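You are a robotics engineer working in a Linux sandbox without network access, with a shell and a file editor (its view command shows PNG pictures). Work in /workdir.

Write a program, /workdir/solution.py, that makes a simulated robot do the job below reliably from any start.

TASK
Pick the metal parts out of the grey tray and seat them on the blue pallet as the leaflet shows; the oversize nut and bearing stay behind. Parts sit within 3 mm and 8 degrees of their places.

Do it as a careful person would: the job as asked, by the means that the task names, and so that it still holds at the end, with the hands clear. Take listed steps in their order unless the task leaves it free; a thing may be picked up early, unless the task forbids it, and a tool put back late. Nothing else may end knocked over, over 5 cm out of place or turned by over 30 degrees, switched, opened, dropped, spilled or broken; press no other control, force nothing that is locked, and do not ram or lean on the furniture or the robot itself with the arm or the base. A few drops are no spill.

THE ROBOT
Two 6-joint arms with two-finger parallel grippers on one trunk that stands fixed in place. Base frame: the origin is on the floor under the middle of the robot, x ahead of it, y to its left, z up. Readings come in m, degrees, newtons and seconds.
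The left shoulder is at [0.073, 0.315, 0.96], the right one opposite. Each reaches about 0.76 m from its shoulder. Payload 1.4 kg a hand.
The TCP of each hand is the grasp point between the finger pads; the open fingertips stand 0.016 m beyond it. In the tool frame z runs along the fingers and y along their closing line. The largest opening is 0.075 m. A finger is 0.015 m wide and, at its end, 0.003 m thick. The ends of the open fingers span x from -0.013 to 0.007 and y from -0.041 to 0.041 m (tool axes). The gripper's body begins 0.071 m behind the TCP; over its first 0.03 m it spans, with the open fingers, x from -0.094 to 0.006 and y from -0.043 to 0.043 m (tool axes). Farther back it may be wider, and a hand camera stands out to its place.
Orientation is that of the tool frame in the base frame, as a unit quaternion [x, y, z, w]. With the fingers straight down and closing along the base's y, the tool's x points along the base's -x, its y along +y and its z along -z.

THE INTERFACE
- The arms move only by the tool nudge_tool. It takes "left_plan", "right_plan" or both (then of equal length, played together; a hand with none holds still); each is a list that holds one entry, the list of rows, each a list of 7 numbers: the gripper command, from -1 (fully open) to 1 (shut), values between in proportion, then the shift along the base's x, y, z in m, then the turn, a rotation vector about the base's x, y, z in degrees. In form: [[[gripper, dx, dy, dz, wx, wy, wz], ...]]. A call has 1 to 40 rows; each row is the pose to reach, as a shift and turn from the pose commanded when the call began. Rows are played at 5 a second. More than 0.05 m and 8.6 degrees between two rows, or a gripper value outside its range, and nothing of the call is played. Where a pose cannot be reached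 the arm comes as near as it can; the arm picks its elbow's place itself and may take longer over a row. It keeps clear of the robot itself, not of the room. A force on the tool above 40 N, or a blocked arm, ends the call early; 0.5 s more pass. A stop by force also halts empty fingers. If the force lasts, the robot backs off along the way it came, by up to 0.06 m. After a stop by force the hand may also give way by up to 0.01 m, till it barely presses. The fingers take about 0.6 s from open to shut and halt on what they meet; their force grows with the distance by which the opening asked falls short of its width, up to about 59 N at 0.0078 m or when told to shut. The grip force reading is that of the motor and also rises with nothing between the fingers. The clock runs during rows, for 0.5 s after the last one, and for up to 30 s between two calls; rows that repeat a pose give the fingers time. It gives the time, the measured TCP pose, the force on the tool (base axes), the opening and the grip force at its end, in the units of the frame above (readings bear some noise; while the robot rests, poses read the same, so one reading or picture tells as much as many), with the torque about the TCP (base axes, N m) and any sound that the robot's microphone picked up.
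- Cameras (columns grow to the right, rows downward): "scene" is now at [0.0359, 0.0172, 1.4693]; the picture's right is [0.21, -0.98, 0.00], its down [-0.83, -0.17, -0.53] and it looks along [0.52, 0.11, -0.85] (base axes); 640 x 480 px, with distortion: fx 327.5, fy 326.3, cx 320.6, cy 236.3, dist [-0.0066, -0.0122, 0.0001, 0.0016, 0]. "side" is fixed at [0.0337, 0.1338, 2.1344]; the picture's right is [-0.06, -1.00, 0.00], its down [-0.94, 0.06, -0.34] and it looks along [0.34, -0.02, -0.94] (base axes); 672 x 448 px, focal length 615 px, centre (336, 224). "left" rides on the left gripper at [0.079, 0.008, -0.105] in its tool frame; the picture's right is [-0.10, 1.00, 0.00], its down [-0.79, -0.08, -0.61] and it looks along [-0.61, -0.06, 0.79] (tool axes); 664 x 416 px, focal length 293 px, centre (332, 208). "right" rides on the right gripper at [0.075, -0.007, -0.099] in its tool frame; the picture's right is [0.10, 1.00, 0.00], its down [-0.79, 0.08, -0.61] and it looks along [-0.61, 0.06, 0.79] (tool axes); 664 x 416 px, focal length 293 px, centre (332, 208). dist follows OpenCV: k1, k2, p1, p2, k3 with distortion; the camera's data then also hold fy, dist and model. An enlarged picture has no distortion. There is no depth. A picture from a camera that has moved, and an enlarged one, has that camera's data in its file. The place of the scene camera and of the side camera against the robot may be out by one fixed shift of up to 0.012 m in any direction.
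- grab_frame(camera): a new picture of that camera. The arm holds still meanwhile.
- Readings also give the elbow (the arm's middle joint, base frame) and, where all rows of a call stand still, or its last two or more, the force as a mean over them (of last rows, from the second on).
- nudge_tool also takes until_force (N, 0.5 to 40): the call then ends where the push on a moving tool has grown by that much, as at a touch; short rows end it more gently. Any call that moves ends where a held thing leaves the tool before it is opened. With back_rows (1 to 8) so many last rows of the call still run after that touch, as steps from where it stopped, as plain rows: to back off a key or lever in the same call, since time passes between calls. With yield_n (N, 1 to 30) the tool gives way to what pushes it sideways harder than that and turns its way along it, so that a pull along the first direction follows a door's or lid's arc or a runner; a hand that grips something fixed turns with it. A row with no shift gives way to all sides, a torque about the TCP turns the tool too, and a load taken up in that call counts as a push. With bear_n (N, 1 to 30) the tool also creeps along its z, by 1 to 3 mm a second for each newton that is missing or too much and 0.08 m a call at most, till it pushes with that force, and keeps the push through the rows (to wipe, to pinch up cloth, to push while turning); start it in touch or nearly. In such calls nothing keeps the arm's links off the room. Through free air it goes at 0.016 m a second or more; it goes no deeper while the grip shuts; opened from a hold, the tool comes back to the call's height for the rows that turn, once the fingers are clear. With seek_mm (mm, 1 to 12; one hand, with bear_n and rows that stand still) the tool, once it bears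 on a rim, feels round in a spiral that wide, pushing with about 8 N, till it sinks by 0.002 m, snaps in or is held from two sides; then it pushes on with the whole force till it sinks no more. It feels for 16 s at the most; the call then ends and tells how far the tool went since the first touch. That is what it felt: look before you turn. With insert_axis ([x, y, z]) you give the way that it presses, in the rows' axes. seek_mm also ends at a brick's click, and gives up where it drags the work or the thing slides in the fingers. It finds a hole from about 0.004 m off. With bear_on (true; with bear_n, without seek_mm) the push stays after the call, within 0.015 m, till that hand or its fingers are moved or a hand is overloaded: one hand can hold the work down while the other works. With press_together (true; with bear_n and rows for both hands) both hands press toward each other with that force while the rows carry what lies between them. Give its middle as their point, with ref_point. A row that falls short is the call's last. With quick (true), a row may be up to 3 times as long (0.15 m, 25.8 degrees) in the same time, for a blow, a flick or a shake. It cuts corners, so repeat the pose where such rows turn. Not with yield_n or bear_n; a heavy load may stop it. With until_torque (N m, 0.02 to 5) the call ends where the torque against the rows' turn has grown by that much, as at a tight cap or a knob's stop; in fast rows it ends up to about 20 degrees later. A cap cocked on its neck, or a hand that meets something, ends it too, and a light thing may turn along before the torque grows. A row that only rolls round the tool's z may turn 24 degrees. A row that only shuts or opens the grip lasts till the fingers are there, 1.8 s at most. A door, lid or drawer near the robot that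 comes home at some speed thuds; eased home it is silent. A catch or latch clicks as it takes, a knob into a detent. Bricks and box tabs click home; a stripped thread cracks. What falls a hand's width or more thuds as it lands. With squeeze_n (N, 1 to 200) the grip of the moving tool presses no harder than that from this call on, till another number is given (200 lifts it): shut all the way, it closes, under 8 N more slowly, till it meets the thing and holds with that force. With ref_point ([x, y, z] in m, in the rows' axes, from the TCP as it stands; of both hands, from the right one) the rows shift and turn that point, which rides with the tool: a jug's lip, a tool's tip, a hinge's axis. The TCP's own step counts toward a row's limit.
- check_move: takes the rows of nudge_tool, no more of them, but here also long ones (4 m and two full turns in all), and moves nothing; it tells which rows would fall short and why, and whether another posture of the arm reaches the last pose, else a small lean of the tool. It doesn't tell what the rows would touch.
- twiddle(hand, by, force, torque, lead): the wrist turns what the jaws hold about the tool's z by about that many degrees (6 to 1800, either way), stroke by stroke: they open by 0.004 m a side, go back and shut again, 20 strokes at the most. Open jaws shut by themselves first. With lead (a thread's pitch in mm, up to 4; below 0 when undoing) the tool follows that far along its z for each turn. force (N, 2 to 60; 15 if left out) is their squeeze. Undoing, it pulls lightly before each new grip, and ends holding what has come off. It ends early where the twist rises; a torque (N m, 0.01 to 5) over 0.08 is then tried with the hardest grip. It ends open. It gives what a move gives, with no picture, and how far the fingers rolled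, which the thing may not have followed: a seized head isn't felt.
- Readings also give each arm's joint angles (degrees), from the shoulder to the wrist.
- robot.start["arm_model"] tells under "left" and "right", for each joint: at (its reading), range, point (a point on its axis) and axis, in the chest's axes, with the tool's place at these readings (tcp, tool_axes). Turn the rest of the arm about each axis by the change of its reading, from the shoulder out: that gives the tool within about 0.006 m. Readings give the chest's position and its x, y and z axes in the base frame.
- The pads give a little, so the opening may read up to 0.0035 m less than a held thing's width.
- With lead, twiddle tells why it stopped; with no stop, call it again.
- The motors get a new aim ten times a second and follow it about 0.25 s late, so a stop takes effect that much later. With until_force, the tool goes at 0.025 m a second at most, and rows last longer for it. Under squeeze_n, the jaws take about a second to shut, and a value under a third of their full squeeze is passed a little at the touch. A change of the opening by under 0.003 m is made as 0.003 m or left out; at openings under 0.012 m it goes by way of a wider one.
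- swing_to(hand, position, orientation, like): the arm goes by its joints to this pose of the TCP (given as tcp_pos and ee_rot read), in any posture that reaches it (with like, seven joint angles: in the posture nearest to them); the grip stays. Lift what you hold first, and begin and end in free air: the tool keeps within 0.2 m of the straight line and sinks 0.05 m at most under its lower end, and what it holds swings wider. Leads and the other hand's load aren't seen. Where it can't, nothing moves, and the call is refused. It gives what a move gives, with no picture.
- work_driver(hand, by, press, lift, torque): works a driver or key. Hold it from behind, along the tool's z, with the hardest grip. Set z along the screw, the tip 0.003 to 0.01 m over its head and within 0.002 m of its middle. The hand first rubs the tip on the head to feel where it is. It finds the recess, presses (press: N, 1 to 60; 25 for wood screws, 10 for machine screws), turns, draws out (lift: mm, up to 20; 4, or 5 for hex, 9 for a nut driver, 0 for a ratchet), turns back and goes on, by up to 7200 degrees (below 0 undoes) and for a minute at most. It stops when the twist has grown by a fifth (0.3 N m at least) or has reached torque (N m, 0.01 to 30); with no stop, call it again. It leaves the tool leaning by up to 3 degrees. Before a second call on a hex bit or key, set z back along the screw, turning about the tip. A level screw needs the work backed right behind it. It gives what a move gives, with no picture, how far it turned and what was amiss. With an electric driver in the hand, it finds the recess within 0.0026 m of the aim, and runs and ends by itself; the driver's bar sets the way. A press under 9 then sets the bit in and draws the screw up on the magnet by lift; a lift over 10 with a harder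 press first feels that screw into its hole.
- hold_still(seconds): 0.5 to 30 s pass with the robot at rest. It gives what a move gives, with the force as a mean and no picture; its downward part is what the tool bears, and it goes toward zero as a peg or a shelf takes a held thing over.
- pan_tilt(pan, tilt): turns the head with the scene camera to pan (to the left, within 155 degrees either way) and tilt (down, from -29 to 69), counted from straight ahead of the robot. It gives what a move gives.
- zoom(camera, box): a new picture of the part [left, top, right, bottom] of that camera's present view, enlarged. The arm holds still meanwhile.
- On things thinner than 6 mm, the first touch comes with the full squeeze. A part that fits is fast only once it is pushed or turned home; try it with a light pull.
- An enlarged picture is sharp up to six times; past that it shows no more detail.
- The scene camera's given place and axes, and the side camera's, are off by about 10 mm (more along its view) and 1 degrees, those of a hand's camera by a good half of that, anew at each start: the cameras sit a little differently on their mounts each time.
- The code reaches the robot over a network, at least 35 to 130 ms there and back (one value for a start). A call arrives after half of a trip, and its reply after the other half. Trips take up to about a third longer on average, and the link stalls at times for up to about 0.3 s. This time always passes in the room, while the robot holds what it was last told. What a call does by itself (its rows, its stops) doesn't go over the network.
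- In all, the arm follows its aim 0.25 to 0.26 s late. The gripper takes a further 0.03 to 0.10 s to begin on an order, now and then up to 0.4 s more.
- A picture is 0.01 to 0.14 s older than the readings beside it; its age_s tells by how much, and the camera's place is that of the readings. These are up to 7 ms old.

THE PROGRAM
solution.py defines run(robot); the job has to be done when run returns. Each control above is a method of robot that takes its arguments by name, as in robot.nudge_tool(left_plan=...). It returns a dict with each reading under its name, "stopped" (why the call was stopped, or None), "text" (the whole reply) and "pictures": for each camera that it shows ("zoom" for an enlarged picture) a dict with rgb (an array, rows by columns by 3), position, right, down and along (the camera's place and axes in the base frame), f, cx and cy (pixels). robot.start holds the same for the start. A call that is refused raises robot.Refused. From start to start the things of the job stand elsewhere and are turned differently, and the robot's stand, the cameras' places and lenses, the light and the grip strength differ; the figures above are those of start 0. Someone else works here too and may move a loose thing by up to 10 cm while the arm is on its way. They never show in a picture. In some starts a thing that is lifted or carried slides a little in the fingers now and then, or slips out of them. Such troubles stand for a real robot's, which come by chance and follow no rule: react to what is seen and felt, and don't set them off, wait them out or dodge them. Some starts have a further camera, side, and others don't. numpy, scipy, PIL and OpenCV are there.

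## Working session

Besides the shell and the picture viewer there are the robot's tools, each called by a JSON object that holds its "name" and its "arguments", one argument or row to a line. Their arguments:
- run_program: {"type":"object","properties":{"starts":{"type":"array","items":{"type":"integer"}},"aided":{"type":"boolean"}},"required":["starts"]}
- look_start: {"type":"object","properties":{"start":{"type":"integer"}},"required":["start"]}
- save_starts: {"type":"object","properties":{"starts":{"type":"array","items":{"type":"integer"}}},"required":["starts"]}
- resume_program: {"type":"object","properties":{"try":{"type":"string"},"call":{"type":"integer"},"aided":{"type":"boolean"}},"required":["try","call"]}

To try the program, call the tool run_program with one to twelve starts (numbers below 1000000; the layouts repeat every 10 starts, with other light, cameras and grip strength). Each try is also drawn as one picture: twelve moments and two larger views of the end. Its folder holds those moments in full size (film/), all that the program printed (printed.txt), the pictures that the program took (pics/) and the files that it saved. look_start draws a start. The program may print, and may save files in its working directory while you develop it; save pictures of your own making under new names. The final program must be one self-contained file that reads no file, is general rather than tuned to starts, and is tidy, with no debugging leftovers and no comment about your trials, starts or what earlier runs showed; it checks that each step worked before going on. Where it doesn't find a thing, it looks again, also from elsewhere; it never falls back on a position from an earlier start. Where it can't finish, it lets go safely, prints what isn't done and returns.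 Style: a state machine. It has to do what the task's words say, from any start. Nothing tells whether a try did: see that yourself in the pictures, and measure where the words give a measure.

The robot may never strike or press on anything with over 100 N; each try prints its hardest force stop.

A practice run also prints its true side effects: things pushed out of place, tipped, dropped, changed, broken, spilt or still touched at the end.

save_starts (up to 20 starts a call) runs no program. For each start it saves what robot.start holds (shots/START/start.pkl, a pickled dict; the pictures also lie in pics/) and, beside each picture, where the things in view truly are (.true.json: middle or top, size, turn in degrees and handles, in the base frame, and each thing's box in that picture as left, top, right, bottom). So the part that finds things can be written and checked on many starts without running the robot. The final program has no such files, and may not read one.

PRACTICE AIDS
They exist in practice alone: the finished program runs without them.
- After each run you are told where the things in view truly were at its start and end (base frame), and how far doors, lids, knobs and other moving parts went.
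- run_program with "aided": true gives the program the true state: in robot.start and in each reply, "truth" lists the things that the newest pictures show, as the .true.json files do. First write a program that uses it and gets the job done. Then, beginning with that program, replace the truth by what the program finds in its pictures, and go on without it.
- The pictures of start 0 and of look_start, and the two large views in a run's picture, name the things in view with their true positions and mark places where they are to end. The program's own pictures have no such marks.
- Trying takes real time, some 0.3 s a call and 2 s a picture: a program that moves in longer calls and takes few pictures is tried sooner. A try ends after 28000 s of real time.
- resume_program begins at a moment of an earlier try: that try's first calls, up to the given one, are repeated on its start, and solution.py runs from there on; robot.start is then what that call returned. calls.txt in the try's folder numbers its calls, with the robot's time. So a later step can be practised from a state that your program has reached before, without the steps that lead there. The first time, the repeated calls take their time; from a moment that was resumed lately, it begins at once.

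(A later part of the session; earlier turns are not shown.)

```bash
cd /workdir/dev; ls -la; wc -l *.py; cat kin.py vis.py
```

```text
total 196
drwxr-xr-x 2 agent agent  4096 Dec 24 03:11 .
drwxr-xr-x 7 agent agent  4096 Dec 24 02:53 ..
-rw-r--r-- 1 agent agent  8778 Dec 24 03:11 arm.py
-rw-r--r-- 1 agent agent  2240 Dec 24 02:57 devlib.py
-rw-r--r-- 1 agent agent  1782 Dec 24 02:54 exp1.py
-rw-r--r-- 1 agent agent  1973 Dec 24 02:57 exp2.py
-rw-r--r-- 1 agent agent  2594 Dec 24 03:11 exp3.py
-rw-r--r-- 1 agent agent  3270 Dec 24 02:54 kin.py
-rw-r--r-- 1 agent agent  1097 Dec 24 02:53 kin0.py
-rw-r--r-- 1 agent agent  1600 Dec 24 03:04 kincal.py
-rw-r--r-- 1 agent agent   726 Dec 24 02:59 load.py
-rw-r--r-- 1 agent agent   731 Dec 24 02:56 mont.py
-rw-r--r-- 1 agent agent 88344 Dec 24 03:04 palcal.pkl
-rw-r--r-- 1 agent agent  5478 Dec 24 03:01 palcal.py
-rw-r--r-- 1 agent agent  5592 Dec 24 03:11 pallet.py
-rw-r--r-- 1 agent agent  4513 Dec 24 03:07 partcal.py
-rw-r--r-- 1 agent agent   881 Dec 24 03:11 rec.py
-rw-r--r-- 1 agent agent  5881 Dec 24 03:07 shapes.py
-rw-r--r-- 1 agent agent   624 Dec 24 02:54 t_kin.py
-rw-r--r-- 1 agent agent 12189 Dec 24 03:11 vis.py
  191 arm.py
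   35 devlib.py
   30 exp1.py
   36 exp2.py
   38 exp3.py
  101 kin.py
   23 kin0.py
   29 kincal.py
   13 load.py
   14 mont.py
   84 palcal.py
  112 pallet.py
   65 partcal.py
   22 rec.py
  112 shapes.py
   14 t_kin.py
  258 vis.py
 1177 total
import math
import numpy as np
import cv2
from scipy.spatial.transform import Rotation

X, Y, Z = np.eye(3)
SIDE = {"left": -1.0, "right": 1.0}


def rot(vector):
    return cv2.Rodrigues(np.asarray(vector, float))[0]


def rotvec(matrix):
    return Rotation.from_matrix(matrix).as_rotvec()


def pose(matrix=None, shift=(0, 0, 0)):
    out = np.eye(4)
    if matrix is not None:
        out[:3, :3] = matrix
    out[:3, 3] = shift
    return out


def inv(frame):
    return pose(frame[:3, :3].T, -frame[:3, :3].T @ frame[:3, 3])


def apply(frame, points):
    return np.asarray(points, float) @ frame[:3, :3].T + frame[:3, 3]


def unit(vector):
    vector = np.asarray(vector, float)
    return vector / (np.linalg.norm(vector, axis=-1, keepdims=True) + 1e-12)


def wrap(angle, period=2 * math.pi):
    return (angle + period / 2) % period - period / 2


DOWN = np.diag([-1.0, 1.0, -1.0])
SHOULDER_Z = 0.96
UPPER, FORE, FORE_SKEW = 0.264, math.hypot(0.245, 0.06), math.atan2(0.06, 0.245)
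WRIST, HAND, CRANK = 0.074, 0.1663, 0.044
LOW = np.radians([-148, -88, 2, -88, 2, -118])
HIGH = np.radians([173, 118, 175, 88, 178, 118])


def chain(hand, q):
    """Joint axes, points on them and the tool's pose for six joint angles."""
    s = SIDE[hand]
    axes = np.array([s * Z, Y, Y, Y, -s * X, -s * Z])
    points = np.array([[0.06, 0, 0], [0.08, 0, 0], [0.08, 0, UPPER], [0.325, 0, 0.324],
                       [0.325, 0, 0.25], [0.325, 0, 0.25]]) + [0, -0.3 * s, SHOULDER_Z]
    tool = pose(DOWN, points[5] + [-CRANK, 0, -HAND])
    turns = np.asarray(q) - np.radians([0, 0, 90, 90, 90, 0])
    frame = np.eye(4)
    for i in range(6):
        turn = rot(axes[i] * turns[i])
        step = pose(turn, points[i] - turn @ points[i])
        axes[i], points[i] = frame[:3, :3] @ axes[i], apply(frame, points[i])
        frame = frame @ step
    return axes, points, frame @ tool


def forward(hand, q):
    return chain(hand, q)[2]


def jacobian(hand, q):
    axes, points, tool = chain(hand, q)
    return np.vstack([np.cross(axes, tool[:3, 3] - points).T, axes.T])


def inverse(hand, tool):
    """Joint angles (elbow up) for a tool pose, or None beyond the arm's length."""
    s = SIDE[hand]
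    wrist = apply(tool, [-CRANK, 0, -HAND]) - [0.06, -0.3 * s, SHOULDER_Z]
    yaw = math.atan2(wrist[1], wrist[0])
    local = rot(-yaw * Z) @ tool[:3, :3]
    along = local[:, 2]
    roll = -math.asin(np.clip(along[1], -1, 1))
    pitch = math.atan2(-along[0], -along[2])
    rest = (rot(pitch * Y) @ rot(-roll * X)).T @ local @ DOWN
    spin = -math.atan2(rest[1, 0], rest[0, 0])
    reach = math.hypot(wrist[0], wrist[1]) - 0.02 + WRIST * math.sin(pitch)
    height = wrist[2] + WRIST * math.cos(pitch)
    bend = (reach ** 2 + height ** 2 - UPPER ** 2 - FORE ** 2) / (2 * UPPER * FORE)
    if abs(bend) > 1:
        return None
    bend = math.acos(bend)
    lean = math.atan2(reach, height) - math.atan2(FORE * math.sin(bend), UPPER + FORE * math.cos(bend))
    elbow = bend + FORE_SKEW
    return np.array([s * yaw, lean, elbow, pitch - lean - elbow + math.pi, math.pi / 2 + s * roll, s * spin])


def tool_turn(yaw, pitch):
    """Fingers down, leaning by pitch toward the direction yaw, closing line level."""
    return rot(yaw * Z) @ rot(-pitch * Y) @ DOWN

# ---------------------------------------------------------------- pictures

GAMMA = 2.2
ANY, BRIGHT_IN, DARK_IN, BLUE_IN, BLUE_OUT, WARM_IN = range(6)


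class View:
    """One picture with its lens and the camera's place as the robot gives it."""

    def __init__(self, picture):
        self.rgb = np.ascontiguousarray(picture["rgb"][:, :, :3]).astype(np.float32) / 255
        self.focal = np.array([picture["f"], picture.get("fy", picture["f"])], float)
        self.centre = np.array([picture["cx"], picture["cy"]], float)
        self.size = np.array(self.rgb.shape[1::-1])
        axes = np.array([picture["right"], picture["down"], picture["along"]], float).T
        self.frame = pose(Rotation.from_matrix(axes).as_matrix(), picture["position"])
        if picture.get("dist") is not None:
            lens = np.array([[self.focal[0], 0, self.centre[0]], [0, self.focal[1], self.centre[1]], [0, 0, 1]])
            self.rgb = cv2.undistort(self.rgb, lens, np.array(picture["dist"], float))
        self.blurred = {}

    def smooth(self, sigma):
        if sigma not in self.blurred:
            self.blurred[sigma] = cv2.GaussianBlur(self.rgb ** GAMMA, (0, 0), sigma)
        return self.blurred[sigma]

    def project(self, points):
        return points[..., :2] / np.maximum(points[..., 2:], 1e-3) * self.focal + self.centre

    def rays(self, pixels):
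        flat = (np.asarray(pixels, float) - self.centre) / self.focal
        return np.concatenate([flat, np.ones_like(flat[..., :1])], -1)

    def holds(self, pixels, margin=0.0):
        return ((pixels >= margin) & (pixels <= self.size - 1 - margin)).all(-1)

    def sample(self, pixels, sigma=0.7):
        pixels = np.asarray(pixels, np.float32)
        return cv2.remap(self.smooth(sigma), pixels[..., 0], pixels[..., 1], cv2.INTER_LINEAR,
                         borderMode=cv2.BORDER_REPLICATE)


class Edges:
    """Sample points on a model's edges, each with the edge's run, its outer side and its look."""

    def __init__(self):
        self.groups = []

    def add(self, points, along, out, look, seen=True, weight=1.0):
        n = len(points)
        self.groups.append([np.broadcast_to(v, shape) for v, shape in (
            (points, (n, 3)), (along, (n, 3)), (out, (n, 3)), (look, n), (seen, n), (weight, n))])

    def done(self):
        self.points, self.along, self.out, self.look, self.seen, self.weight = (
            np.concatenate(column) for column in zip(*self.groups))
        return self


def circle(radius, count):
    turn = (np.arange(count) + 0.5) * 2 * math.pi / count
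    out = np.stack([np.cos(turn), np.sin(turn), 0 * turn], 1)
    return radius * out, out


def polygon(corners, spacing, margin):
    """Points along a counter-clockwise polygon, clear of its corners, and their outward normals."""
    points, outs = [], []
    corners = np.c_[corners, np.zeros(len(corners))]
    for a, b, count in zip(corners, np.roll(corners, -1, 0), spacing):
        run = unit(b - a)
        points.append(np.linspace(a + margin * run, b - margin * run, count))
        outs.append(np.tile(np.cross(run, Z), (count, 1)))
    return np.vstack(points), np.vstack(outs)


def rectangle(length, width, counts, margin):
    return polygon(np.array([[1, -1], [1, 1], [-1, 1], [-1, -1]]) * [length / 2, width / 2],
                   [counts[1], counts[0]] * 2, margin)


def hexagon(flats, count, margin):
    turn = np.arange(6) * math.pi / 3
    return polygon(np.c_[np.cos(turn), np.sin(turn)] * flats / math.sqrt(3), [count] * 6, margin)


def stadium(length, width, count):
    arc, out = circle(width / 2, 2 * count)
    arc = arc + np.sign(out[:, :1]) * X * (length - width) / 2
    run = np.linspace(-1, 1, count)[:, None] * X * (length - width) / 2
    return (np.vstack([arc, run + Y * width / 2, run - Y * width / 2]),
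            np.vstack([out, np.tile(Y, (count, 1)), np.tile(-Y, (count, 1))]))


def flanks(eye, radius, low, high, count):
    """The two outlines of an upright cylinder, seen from eye."""
    spread = math.acos(min(1.0, radius / max(math.hypot(eye[0], eye[1]), 1e-6)))
    turn = math.atan2(eye[1], eye[0]) + np.repeat([spread, -spread], count)
    out = np.stack([np.cos(turn), np.sin(turn), 0 * turn], 1)
    return radius * out + np.tile(np.linspace(low, high, count), 2)[:, None] * Z, out


def facing(points, normals, eye):
    return (unit(eye - points) * unit(normals)).sum(-1)


def behind_cylinder(points, eye, base, radius, height):
    """Which points an upright cylinder hides from eye."""
    start, run = points - base, eye - points
    rise = np.where(np.abs(run[:, 2]) < 1e-9, 1e-9, run[:, 2])
    ends = np.clip(np.sort(np.stack([-start[:, 2] / rise, (height - start[:, 2]) / rise]), 0), 0, 1)
    step = np.clip(-(start[:, :2] * run[:, :2]).sum(1) / ((run[:, :2] ** 2).sum(1) + 1e-12), *ends)
    return (ends[1] > ends[0]) & (np.linalg.norm(start[:, :2] + step[:, None] * run[:, :2], axis=1) < radius)


def response(change, look):
    """How strongly a colour change, from the inner to the outer side, has the expected look."""
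    light = change.mean(-1)
    blue = change[..., 2] - change[..., 0]
    look = look.reshape(look.shape + (1,) * (light.ndim - 1))
    return np.select([look == ANY, look == BRIGHT_IN, look == DARK_IN, look == BLUE_IN],
                     [np.sqrt((change ** 2).mean(-1)), -light, light, -0.7 * blue], 0.7 * blue)


def projected(view, frame, edges):
    """Pixels of the edge points, their outward normals in the picture, and pixels per metre."""
    points = apply(frame, edges.points)
    pixels = view.project(points)
    run = unit(view.project(points + 1e-4 * edges.along @ frame[:3, :3].T) - pixels)
    normals = run[:, ::-1] * [1, -1]
    outward = view.project(points + 1e-4 * edges.out @ frame[:3, :3].T) - pixels
    normals *= np.where((normals * outward).sum(1) < 0, -1, 1)[:, None]
    return pixels, normals, view.focal[0] / np.maximum(points[:, 2], 1e-3), points[:, 2] > 0.03


def find_edges(view, frame, edges, reach, clear):
    """Searches across each model edge, by reach (m), for the picture's edge."""
    pixels, normals, scale, ahead = projected(view, frame, edges)
    index = np.flatnonzero(edges.seen & clear & ahead & view.holds(pixels, 4))
    if not len(index):
        return index, np.zeros((0, 2)), np.zeros((0, 2)), np.zeros(0)
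    pixels, normals = pixels[index], normals[index]
    span = np.clip(reach * scale[index], 1.8, 40)
    half = int(np.ceil(span.max())) + 2
    steps = np.arange(-half, half + 1.0)
    line = pixels[:, None] + steps[:, None] * normals[:, None]
    side = (normals[:, ::-1] * [1.2, -1.2])[:, None]
    profile = sum(view.sample(line + k * side) for k in (-1, 0, 1)) / 3
    power = response(profile[:, 2:] - profile[:, :-2], edges.look[index])
    steps = steps[2:-2]
    middle = power[:, 1:-1]
    peak = (middle >= power[:, :-2]) & (middle >= power[:, 2:]) & (middle > 0)
    peak &= (np.abs(steps) <= span[:, None]) & view.holds(line[:, 2:-2], 1)
    level = cv2.blur(profile.max(-1), (5, 1))[:, 2:-2]
    contrast = np.maximum(middle, 0) / (GAMMA * (level + 0.004) ** (1 - 1 / GAMMA))
    merit = peak * np.sqrt(contrast) * np.exp(-0.7 * (steps / span[:, None]) ** 2)
    best, rows = merit.argmax(1), np.arange(len(index))
    before, top, after = (power[rows, best + k] for k in range(3))
    offset = steps[best] + np.clip(0.5 * (after - before) / np.maximum(2 * top - before - after, 1e-6), -0.5, 0.5)
    strength = np.clip((contrast[rows, best] - 0.015) / 0.06, 0, 1) * (merit[rows, best] > 0)
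    return index, pixels + offset[:, None] * normals, normals, strength


def moved(frame, step):
    return frame @ pose(rot(step[3:]), step[:3])


def step_between(frame, other):
    change = inv(frame) @ other
    return np.r_[change[:3, 3], rotvec(change[:3, :3])]


class Fit:
    """A fitted pose (thing in camera), the share of its edges that were found, and its spread."""

    def __init__(self, frame, share=0.0, count=0, covariance=None):
        self.frame, self.share, self.count = frame, share, count
        self.covariance = np.eye(6) if covariance is None else covariance


def fit_edges(model, views, frame, spread, reaches, hidden=None, prior=None):
    """Moves a model's pose until its edges lie on those of the pictures of one camera place.

    spread: how far the pose may lie from the prior, as deviations along and about the model's axes.
    hidden: tells for points in the camera's frame whether something stands before them.
    """
    prior = frame if prior is None else prior
    stiffness = np.diag(1 / np.asarray(spread, float) ** 2)
    result = Fit(frame)
    for reach in reaches:
        edges = model.edges(inv(frame)[:3, 3])
        clear = np.ones(len(edges.points), bool) if hidden is None else ~hidden(apply(frame, edges.points))
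        found = []
        for view in sorted(views, key=lambda v: -v.focal[0]):
            index, pixels, normals, strength = find_edges(view, frame, edges, reach, clear)
            clear[index] = False
            found.append((index, view.rays(pixels)[:, :2], normals, strength, np.full(len(index), view.focal[0])))
        index, targets, normals, strength, focal = (np.concatenate(column) for column in zip(*found))
        if (strength > 0).sum() < 6:
            return Fit(frame)
        points, weight = edges.points[index], edges.weight[index]
        for _ in range(4):
            inside = apply(frame, points)
            depth = inside[:, 2]
            flat = inside[:, :2] / depth[:, None]
            miss = ((flat - targets) * normals).sum(1) * depth
            pull = np.c_[normals, -(normals * flat).sum(1)] @ frame[:3, :3]
            rows = np.c_[pull, np.cross(points, pull)]
            noise = np.hypot(0.5 * depth / focal, 0.00012)
            width = np.maximum(noise * 1.5, reach * 0.3)
            trust = strength * weight / (1 + (miss / width) ** 2) ** 2 / np.maximum(noise, reach * 0.2) ** 2 / 3
            information = rows.T @ (rows * trust[:, None]) + stiffness
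            slope = rows.T @ (trust * miss) + stiffness @ step_between(prior, frame)
            frame = moved(frame, -np.linalg.solve(information, slope))
        good = strength * (np.abs(miss) < 2.5 * noise)
        result = Fit(frame, (good * weight).sum() / weight.sum(), good.sum(), np.linalg.inv(information))
    return result


def rank(model, view, frame, frames, blur, hidden=None):
    """Scores many poses near frame by the contrast across the model's edges, blurred by blur (m)."""
    edges = model.edges(inv(frame)[:3, 3])
    _, normals, scale, ahead = projected(view, frame, edges)
    keep = edges.seen & ahead
    if hidden is not None:
        keep &= ~hidden(apply(frame, edges.points))
    index = np.flatnonzero(keep)
    index = index[::max(1, len(index) // 150)]
    if not len(index):
        return np.zeros(len(frames))
    sigma = max(0.7, round(2 * blur * np.median(scale[index])) / 2)
    pixels = view.project(edges.points[index] @ frames[:, :3, :3].transpose(0, 2, 1) + frames[:, None, :3, 3])
    pixels = np.clip(pixels, -100, 2000)
    inner, outer = (view.sample(pixels + k * sigma * normals[index], sigma) ** (1 / GAMMA) for k in (-1, 1))
    contrast = response((outer - inner).transpose(1, 0, 2), edges.look[index]).T
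    return (np.tanh(np.maximum(contrast, 0) / 0.15) * view.holds(pixels) * edges.weight[index]).mean(1)


def distinct(frames, scores, count, apart, radius):
    """The best poses that differ by more than apart, judged at the origin and at radius from it."""
    marks = np.stack([frames[:, :3, 3] + frames[:, :3, :3] @ (radius * axis) for axis in (0 * X, X, Z)], 1)
    scores, chosen = scores.copy(), []
    while len(chosen) < count and scores.max() > 0:
        best = scores.argmax()
        chosen.append(frames[best])
        scores[np.linalg.norm(marks - marks[best], axis=2).max(1) < apart] = 0
    return chosen


def grid(*axes):
    return np.stack(np.meshgrid(*axes, indexing="ij"), -1).reshape(-1, len(axes))


def poses(turns, shifts):
    out = np.tile(np.eye(4), (len(shifts), 1, 1))
    out[:, :3, :3], out[:, :3, 3] = Rotation.from_rotvec(turns).as_matrix(), shifts
    return out
```

```bash
cd /workdir/dev; cat shapes.py pallet.py arm.py
```

```text
# ---------------------------------------------------------------- the parts' shapes

MM = 0.001
MARCH = np.cumsum(np.linspace(0.3, 3.2, 34)) * MM


class Solid:
    """A part in its own frame: z is up when it is seated, the origin is the middle of its foot."""

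    def unhidden(self, edges, eye):
        index = np.flatnonzero(edges.seen)
        points = edges.points[index]
        ray = points[:, None] + unit(eye - points)[:, None] * MARCH[:, None]
        edges.seen = edges.seen.copy()
        edges.seen[index] = ~self.contains(ray).any(1)
        return edges


class Turned(Solid):
    """A solid of revolution; profile is its section (radius, height in mm), counter-clockwise."""

    def __init__(self, profile, marks=(), plain=(), count=40):
        self.profile = np.array(profile, float) * MM
        self.marks, self.plain, self.count = marks, plain, count
        self.radius, self.height = self.profile.max(0)
        section = np.zeros((int(self.height * 1e4) + 3, int(self.radius * 1e4) + 3), np.uint8)
        cv2.fillPoly(section, [np.round(self.profile * 1e4).astype(np.int32) + [0, 1]], 1)
        self.section = cv2.erode(section, np.ones((3, 3), np.uint8)).astype(bool)

    def contains(self, points):
        rows = np.clip(points[..., 2] * 1e4 + 1.5, 0, self.section.shape[0] - 1).astype(int)
        columns = np.minimum(np.hypot(points[..., 0], points[..., 1]) * 1e4 + 0.5, self.section.shape[1] - 1)
        return self.section[rows, columns.astype(int)]

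    def edges(self, eye):
        edges = Edges()
        runs = np.roll(self.profile, -1, 0) - self.profile
        _, out = circle(1, self.count)
        along = np.cross(Z, out)
        for i, (radius, height) in enumerate(self.profile):
            if radius > 0 and i not in self.plain:
                points = radius * out + height * Z
                faces = [facing(points, run[1] * out - run[0] * Z, eye) for run in (runs[i - 1], runs[i])]
                widths = [face * np.linalg.norm(run) for face, run in zip(faces, (runs[i - 1], runs[i]))]
                outline = faces[0] * faces[1] < 0
                edges.add(points, along, out, ANY, (outline & (np.maximum(*faces) > 0.08))
                          | (np.minimum(*widths) > 0.35 * MM), np.where(outline, 1.0, 0.6))
            if abs(runs[i][0]) < 1e-7 and runs[i][1] > 4 * MM:
                points, side = flanks(eye, radius, height + MM, height + runs[i][1] - MM, int(runs[i][1] / MM / 1.5))
                edges.add(points, Z, side, ANY, math.hypot(eye[0], eye[1]) > 2 * radius)
        for radius, height, look in self.marks:
            edges.add((radius * out + height * Z) * MM, along, out, look, True, 1.5)
        return self.unhidden(edges.done(), eye)


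class Key(Solid):
    def __init__(self, length, width, height, chamfer):
        self.length, self.width, self.height, self.chamfer = np.array([length, width, height, chamfer]) * MM
        self.radius = self.length / 2

    def contains(self, points):
        beyond = np.maximum(np.abs(points[..., 0]) - (self.length - self.width) / 2, 0)
        depth = self.width / 2 - np.hypot(beyond, points[..., 1])
        level = self.height / 2 - np.abs(points[..., 2] - self.height / 2)
        return (np.minimum(depth, level) > 1e-4) & (depth + level > self.chamfer + 1e-4)

    def edges(self, eye):
        edges = Edges()
        rim, out = stadium(self.length, self.width, 18)
        along, c = np.cross(Z, out), self.chamfer
        for up, level in ((Z, self.height * Z), (-Z, 0 * Z)):
            flat, bevel, wall = (facing(rim + level, n, eye) for n in (up, up + out, out))
            edges.add(rim + level - c * out, along, out, ANY, (flat > 0.08) & ((bevel < 0) | (bevel > 0.4)),
                      np.where(bevel < 0, 1.0, 0.6))
            edges.add(rim + level - c * up, along, out, ANY, ((bevel > 0.08) & (wall < 0))
                      | ((wall > 0.08) & ((bevel < 0) | (bevel > 0.4))))
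        for end in (-1, 1):
            middle = end * X * (self.length - self.width) / 2
            points, side = flanks(eye - middle, self.width / 2, 2 * MM, self.height - 2 * MM, 6)
            edges.add(points + middle, Z, side, ANY, side[:, 0] * end > 0)
        return self.unhidden(edges.done(), eye)


class Nut(Solid):
    def __init__(self, flats, height, face, slope, mouth, bore):
        self.flats, self.height, self.face, self.mouth, self.bore = np.array([flats, height, face, mouth, bore]) * MM
        self.slope = slope
        self.radius = self.flats / math.sqrt(3)
        self.normals = circle(1, 6)[1]

    def contains(self, points):
        radius = np.hypot(points[..., 0], points[..., 1])
        level = self.height / 2 - np.abs(points[..., 2] - self.height / 2) - 1e-4
        cut = np.maximum(np.maximum((radius - self.face) * self.slope, self.mouth - radius), 0)
        return ((points @ self.normals.T).max(-1) < self.flats / 2 - 1e-4) & (radius > self.bore) & (level > cut)

    def edges(self, eye):
        edges = Edges()
        rim, out = hexagon(self.flats, 9, 0.8 * MM)
        drop = np.maximum(np.linalg.norm(rim, axis=1, keepdims=True) - self.face, 0) * self.slope
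        mouth, radial = circle(self.mouth, 32)
        for up, level in ((Z, self.height * Z), (-Z, 0 * Z)):
            edges.add(rim + level - drop * up, np.cross(Z, out), out, ANY)
            edges.add(mouth + level, np.cross(Z, radial), radial, ANY, (eye - level) @ up > 0, 0.6)
        for turn in np.arange(6) * math.pi / 3:
            side = rot(turn * Z) @ X
            points = side * self.radius + np.linspace(2.5 * MM, self.height - 2.5 * MM, 6)[:, None] * Z
            walls = [facing(points, rot(k * math.pi / 6 * Z) @ side, eye) for k in (-1, 1)]
            edges.add(points, Z, side, ANY, np.maximum(*walls) > 0.1, np.where(walls[0] * walls[1] < 0, 1.0, 0.4))
        return self.unhidden(edges.done(), eye)


# ---------------------------------------------------------------- the pallet and the tray

class Seat:
    """A place on the pallet: a pin (radius, height) or a pocket (outline, depth), in the pallet's frame."""

    def __init__(self, kind, x, y, pin=None, pocket=None):
        self.kind, self.pin, self.pocket = kind, pin, pocket
        self.middle = np.array([x, y, 0]) * MM
        self.frame = pose(shift=self.middle - (pocket[1] if pocket else 0) * Z)
        self.entry = pin[1] if pin else pocket[1]
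        self.filled = False


def leaflet_seats():
    """The seats in the order of the leaflet's steps."""
    hole, ring = (circle(6.5 * MM, 20), 14 * MM), (circle(24 * MM, 48), 5 * MM)
    six, slot = (hexagon(25 * MM, 4, 2 * MM), 5 * MM), (rectangle(57 * MM, 21 * MM, (12, 5), 3 * MM), 4 * MM)
    return [Seat("screw", -96, 54, pocket=hole), Seat("screw", -40, 54, pocket=hole),
            Seat("bush", 30, 54, pin=(7.5 * MM, 16 * MM)), Seat("bush", 92, 54, pin=(7.5 * MM, 16 * MM)),
            Seat("collar", -96, 0, pin=(9.5 * MM, 12 * MM)), Seat("collar", -40, 0, pin=(9.5 * MM, 12 * MM)),
            Seat("pulley", 26, 0, pin=(4.6 * MM, 18 * MM)), Seat("bearing", 92, 2, pocket=ring),
            Seat("nut", -98, -54, pocket=six), Seat("nut", -46, -54, pocket=six),
            Seat("key", 18, -54, pocket=slot), Seat("key", 88, -54, pocket=slot)]


class Pallet:
    """Origin in the middle of the top face, x along the long side, the label toward -y."""

    LENGTH, WIDTH, HEIGHT = 0.26, 0.172, 0.025

    def __init__(self):
        self.seats = leaflet_seats()
        self.frame = None

    def posts(self):
        """What stands on the pallet, as upright cylinders: foot, radius, height."""
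        for seat in self.seats:
            if seat.filled:
                for middle, radius, height in KINDS[seat.kind].posts:
                    yield seat.frame[:3, 3] + middle, radius, height
            elif seat.pin:
                yield (seat.middle, *seat.pin)

    def edges(self, eye):
        edges = Edges()
        rim, out = rectangle(self.LENGTH, self.WIDTH, (40, 26), 8 * MM)
        top = facing(rim, out + Z, eye)[:, None] < 0
        edges.add(rim - 0.9 * MM * np.where(top, out, Z), np.cross(Z, out), out, BLUE_IN, facing(rim, out, eye) < 0)
        rim, out = rectangle(110 * MM, 11 * MM, (20, 3), 2 * MM)
        edges.add(rim - 78 * MM * Y, np.cross(Z, out), out, BLUE_OUT)
        for seat in self.seats:
            if not seat.filled:
                (self.pin_edges if seat.pin else self.pocket_edges)(edges, seat, eye)
        edges.done()
        for foot, radius, height in self.posts():
            own = np.linalg.norm(edges.points[:, :2] - foot[:2], axis=1) < radius + 0.1 * MM
            edges.seen = edges.seen & (own | ~behind_cylinder(edges.points, eye, foot, radius + MM, height + MM))
        return edges

    @staticmethod
    def pin_edges(edges, seat, eye):
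        (radius, height), chamfer = seat.pin, 2 * MM
        rim, out = circle(radius, 24)
        rim, along = rim + seat.middle, np.cross(Z, out)
        wall, cone = facing(rim, out, eye), facing(rim + height * Z, out + Z, eye)
        edges.add(rim, along, out, BLUE_OUT, wall > 0.1)
        edges.add(rim + (height - chamfer) * Z, along, out, BLUE_OUT, (wall < 0) & (cone > 0.05))
        edges.add(rim + height * Z - chamfer * out, along, out, BLUE_OUT, cone < -0.05)
        points, side = flanks(eye - seat.middle, radius, 2 * MM, height - 3 * MM, 5)
        edges.add(points + seat.middle, Z, side, BLUE_OUT, np.linalg.norm((eye - seat.middle)[:2]) > 0.05)

    @staticmethod
    def pocket_edges(edges, seat, eye):
        (rim, out), depth = seat.pocket
        rim, along, deep = rim + seat.middle, np.cross(Z, out), depth > 10 * MM
        wall = facing(rim, -out, eye) > 0.3
        edges.add(rim - 1.4 * MM * Z, along, out, DARK_IN, wall | (deep & (facing(rim, Z - out, eye) > 0.1)), 0.7)
        if not deep:
            edges.add(rim - depth * Z, along, out, BRIGHT_IN, wall, 0.5)


def blue_mask(view):
    red, green, blue = cv2.GaussianBlur(view.rgb, (0, 0), 1).transpose(2, 0, 1)
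    return ((blue - red > 0.42 * blue) & (blue > green) & (blue > 0.25)).astype(np.uint8)


def on_plane(view, camera, pixels, height):
    """Where the pixels' rays meet the level plane at that height."""
    rays = view.rays(pixels) @ camera[:3, :3].T
    return camera[:3, 3] + rays * (height - camera[2, 3]) / np.minimum(rays[..., 2:], -1e-3)


def pallet_guess(view, camera):
    """A rough pose of the pallet, up to half a turn, from the largest blue patch and its size."""
    outlines = cv2.findContours(blue_mask(view), cv2.RETR_EXTERNAL, cv2.CHAIN_APPROX_NONE)[0]
    if not outlines:
        return None
    flat = on_plane(view, camera, max(outlines, key=cv2.contourArea)[:, 0], camera[2, 3] - 1) - camera[:3, 3]
    middle, sides, angle = cv2.minAreaRect(flat[:, :2].astype(np.float32))
    if not 1.1 < max(sides) / max(min(sides), 1e-6) < 2.1:
        return None
    drop = (Pallet.LENGTH + Pallet.WIDTH + 0.012) / sum(sides)
    yaw = math.radians(angle + (90 if sides[1] > sides[0] else 0))
    return pose(rot(yaw * Z), camera[:3, 3] + drop * np.array([*middle, -1]))


def fit_pallet(pallet, views, starts, hidden=None, spread=(0.03,) * 3 + (0.1,) * 3):
    fits = [fit_edges(pallet, views[:1], start, spread, np.array([9, 6, 4, 3, 2, 1.2]) * MM, hidden) for start in starts]
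    if not fits:
        return Fit(np.eye(4))
    return fit_edges(pallet, views, max(fits, key=lambda fit: fit.count).frame, spread, [1.5 * MM, 0.8 * MM], hidden)

# ---------------------------------------------------------------- the arms

TIP = np.array([0.005, 0.0, 0.016])
FULL_OPENING = 0.075


def finger_back(z):
    """The tool's x of a finger's slanted edge at the tool's z."""
    return np.interp(z, [-0.054, -0.04, -0.019, 0.016], [-0.094, -0.054, -0.03, -0.005])


def finger_thickness(z):
    return np.interp(z, [-0.049, -0.011, 0.016], [0.022, 0.007, 0.003])


def loads(q):
    """Stand-ins for gravity's torque on the shoulder, the elbow and the wrist's two bends."""
    upper, fore = math.sin(q[1]), math.sin(q[1] + q[2] - FORE_SKEW)
    pitch, roll = q[1] + q[2] + q[3] - math.pi, q[4] - math.pi / 2
    hand = -math.sin(pitch) * math.cos(roll)
    return np.array([0, upper + 0.8 * fore + 0.25 * hand - 1.3, fore + 0.3 * hand - 0.95, hand,
                     -math.sin(roll) * math.cos(pitch), 0])


def eased(count):
    part = np.arange(1, count + 1) / count
    return part * part * (3 - 2 * part) if count > 3 else part


class Arm:
    """One arm: its readings, what is known of their errors, and its motion."""

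    def __init__(self, link, hand):
        self.link, self.hand = link, hand
        self.offsets, self.sag = np.zeros(6), np.zeros(6)
        self.friction = np.radians([0.29, 0.85, 0.55, 0.33, 0.42, 0.42])
        self.grip = -1.0
        self.read(link.robot.start)
        self.command = self.q.copy()
        self.lens = View(link.robot.start["pictures"][hand])
        self.mount = inv(forward(hand, self.q)) @ self.lens.frame

    def read(self, reply):
        q = np.radians(np.delete(reply[self.hand + "_joint angles"], 2))
        slope = jacobian(self.hand, q)[:3]
        miss = reply[self.hand + "_tcp_pos"] - forward(self.hand, q)[:3, 3]
        self.q = q + slope.T @ np.linalg.solve(slope @ slope.T + 0.02 * np.eye(3), miss)
        self.opening = reply[self.hand + "_gripper_width"]

    def error(self, q):
        return self.offsets + self.sag * loads(q)

    def tool(self, q=None):
        """Where the tool truly is at these readings."""
        q = self.q if q is None else q
        return forward(self.hand, q + self.error(q))

    def camera(self):
        return self.tool() @ self.mount

    def solve(self, tool, margin=0.03):
        """The readings at which the tool truly has this pose, or None."""
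        true = inverse(self.hand, tool)
        if true is None:
            return None
        q = true - self.error(true - self.error(true))
        if (q < LOW + margin).any() or (q > HIGH - margin).any() or min(q[2], true[2]) < FORE_SKEW + 0.12 + 3 * margin:
            return None
        return q

    def send(self, commands, **options):
        """Plays joint commands as rows of tool poses; tells whether all were played."""
        frames, last = [], self.command
        for q in commands:
            gap = step_between(forward(self.hand, last), forward(self.hand, q))
            count = int(max(np.linalg.norm(gap[:3]) / 0.044, np.linalg.norm(gap[3:]) / 0.135)) + 1
            frames += [last + (q - last) * (i + 1) / count for i in range(count)]
            last = q
        for first in range(0, len(frames), 40):
            origin = forward(self.hand, self.command)
            rows = [[self.grip, *(tool[:3, 3] - origin[:3, 3]), *np.degrees(rotvec(tool[:3, :3] @ origin[:3, :3].T))]
                    for tool in (forward(self.hand, q) for q in frames[first:first + 40])]
            reply = self.link.call("nudge_tool", **{self.hand + "_plan": [np.array(rows).tolist()]}, **options)
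            if reply["stopped"]:
                self.command = self.q.copy()
                return False
            self.command = frames[first:first + 40][-1]
        return True

    def follow(self, path, **options):
        """Moves through joint readings, leading each joint by its friction."""
        commands, lead, last = [], self.command - self.q, self.q
        for q in path:
            moving = np.abs(q - last) > 4e-4
            lead = np.where(moving, np.sign(q - last) * self.friction, lead)
            last = np.where(moving, q, last)
            commands.append(last + lead)
        return self.send(commands, **options)

    def swing(self, *stops):
        """Moves by the joints through these readings, easing in and out."""
        stops = np.array([self.q, *stops])
        tools = [forward(self.hand, q) for q in stops]
        gaps = [step_between(a, b) for a, b in zip(tools, tools[1:])]
        lengths = np.cumsum([0] + [max(np.linalg.norm(gap[:3]) / 0.035, np.linalg.norm(gap[3:]) / 0.11,
                                       np.abs(b - a).max() / 0.13, 1e-3) for gap, a, b in zip(gaps, stops, stops[1:])])
        marks = eased(int(lengths[-1] * 1.2) + 2) * lengths[-1]
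        return self.follow(np.array([np.interp(marks, lengths, column) for column in stops.T]).T)

    def set_opening(self, opening, **options):
        self.grip = float(np.clip(1 - 2 * opening / FULL_OPENING, -1, 1))
        return self.send([self.command] * 2, **options)

    def hides(self, points):
        """Which points, given in the camera's frame, the fingers or the gripper's body hide."""
        eye, run = self.mount[:3, 3], points @ self.mount[:3, :3].T
        half, margin = self.opening / 2, 1.2 * MM

        def crossing(axis, level):
            part = (level - eye[axis]) / np.where(np.abs(run[:, axis]) < 1e-9, 1e-9, run[:, axis])
            return (part > 0) & (part < 1), (eye + part[:, None] * run).T

        met, (x, y, z) = crossing(0, 0.007)
        hidden = met & (z < TIP[2] + margin) & (np.abs(y) > half - margin) & (np.abs(y) < half + finger_thickness(z) + margin)
        hidden |= met & (z < -0.055)
        for side in (-1, 1):
            met, (x, y, z) = crossing(1, side * (half - 0.4 * MM))
            hidden |= met & (z < TIP[2] + margin) & (x < 0.007 + margin) & (x > finger_back(z) - margin)
        return hidden

    def look(self, points=None, most=6.0):
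        """A picture of the hand's camera: all of it, or enlarged round these points of the room."""
        return self.link.picture(self.hand, self.lens, None if points is None else apply(inv(self.camera()), points), most)


class Link:
    """The robot's calls, with the arms' readings kept up to date."""

    def __init__(self, robot):
        self.robot = robot
        self.arms = {hand: Arm(self, hand) for hand in SIDE}

    def call(self, name, **arguments):
        reply = getattr(self.robot, name)(**arguments)
        if "left_tcp_pos" in reply:
            for arm in self.arms.values():
                arm.read(reply)
        return reply

    def picture(self, camera, lens, points=None, most=6.0):
        """A picture of that camera, enlarged round points in its frame as far as they allow."""
        if points is not None:
            pixels = np.clip(lens.project(points), 0, lens.size)
            half = lens.size / 2 * max(1 / most, (np.ptp(pixels, axis=0) / lens.size).max())
            if half[0] < 0.45 * lens.size[0]:
                middle = np.clip((pixels.min(0) + pixels.max(0)) / 2, half, lens.size - half)
                box = np.r_[middle - half, middle + half].round(1).tolist()
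                return View(self.call("zoom", camera=camera, box=box)["pictures"]["zoom"])
        return View(self.call("grab_frame", camera=camera)["pictures"][camera])


def corners(half_sizes):
    return grid(*[[-half, half] for half in half_sizes])


def fingertips(opened, shut):
    """The pixels of the two open fingertips: the tops of what darkens when the fingers open."""
    before, after = (view.smooth(1.0).sum(-1) for view in (shut, opened))
    before = before * np.median(after[:40] / (before[:40] + 1e-4))
    dark = cv2.morphologyEx((after < 0.55 * before).astype(np.uint8), cv2.MORPH_OPEN, np.ones((3, 3), np.uint8))
    count, labels, stats, _ = cv2.connectedComponentsWithStats(dark)
    if count < 3:
        return None
    tips = []
    for label in 1 + np.argsort(-stats[1:, cv2.CC_STAT_AREA])[:2]:
        rows, columns = np.nonzero(labels == label)
        top = rows <= rows.min() + opened.focal[0] / 130
        tips.append([columns[top].mean(), rows.min() - 0.5])
    return np.array(sorted(tips))


def mount_from_tips(arm, view, pixels):
    """The camera's pose on the tool that puts the open fingertips on these pixels, or None."""
    rays = unit(view.rays(pixels)) @ arm.mount[:3, :3].T
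    tips = TIP + np.array([[-1], [1]]) * Y * (arm.opening / 2 + 1.5 * MM)
    across = np.eye(3) - rays[:, :, None] * rays[:, None, :]
    place = np.linalg.solve(across.sum(0), (across @ tips[:, :, None]).sum(0))[:, 0]
    if np.linalg.norm(across[0] @ (tips[0] - place)) > 1.5 * MM or np.linalg.norm(place - arm.mount[:3, 3]) > 0.035:
        return None
    return pose(arm.mount[:3, :3], place)
```

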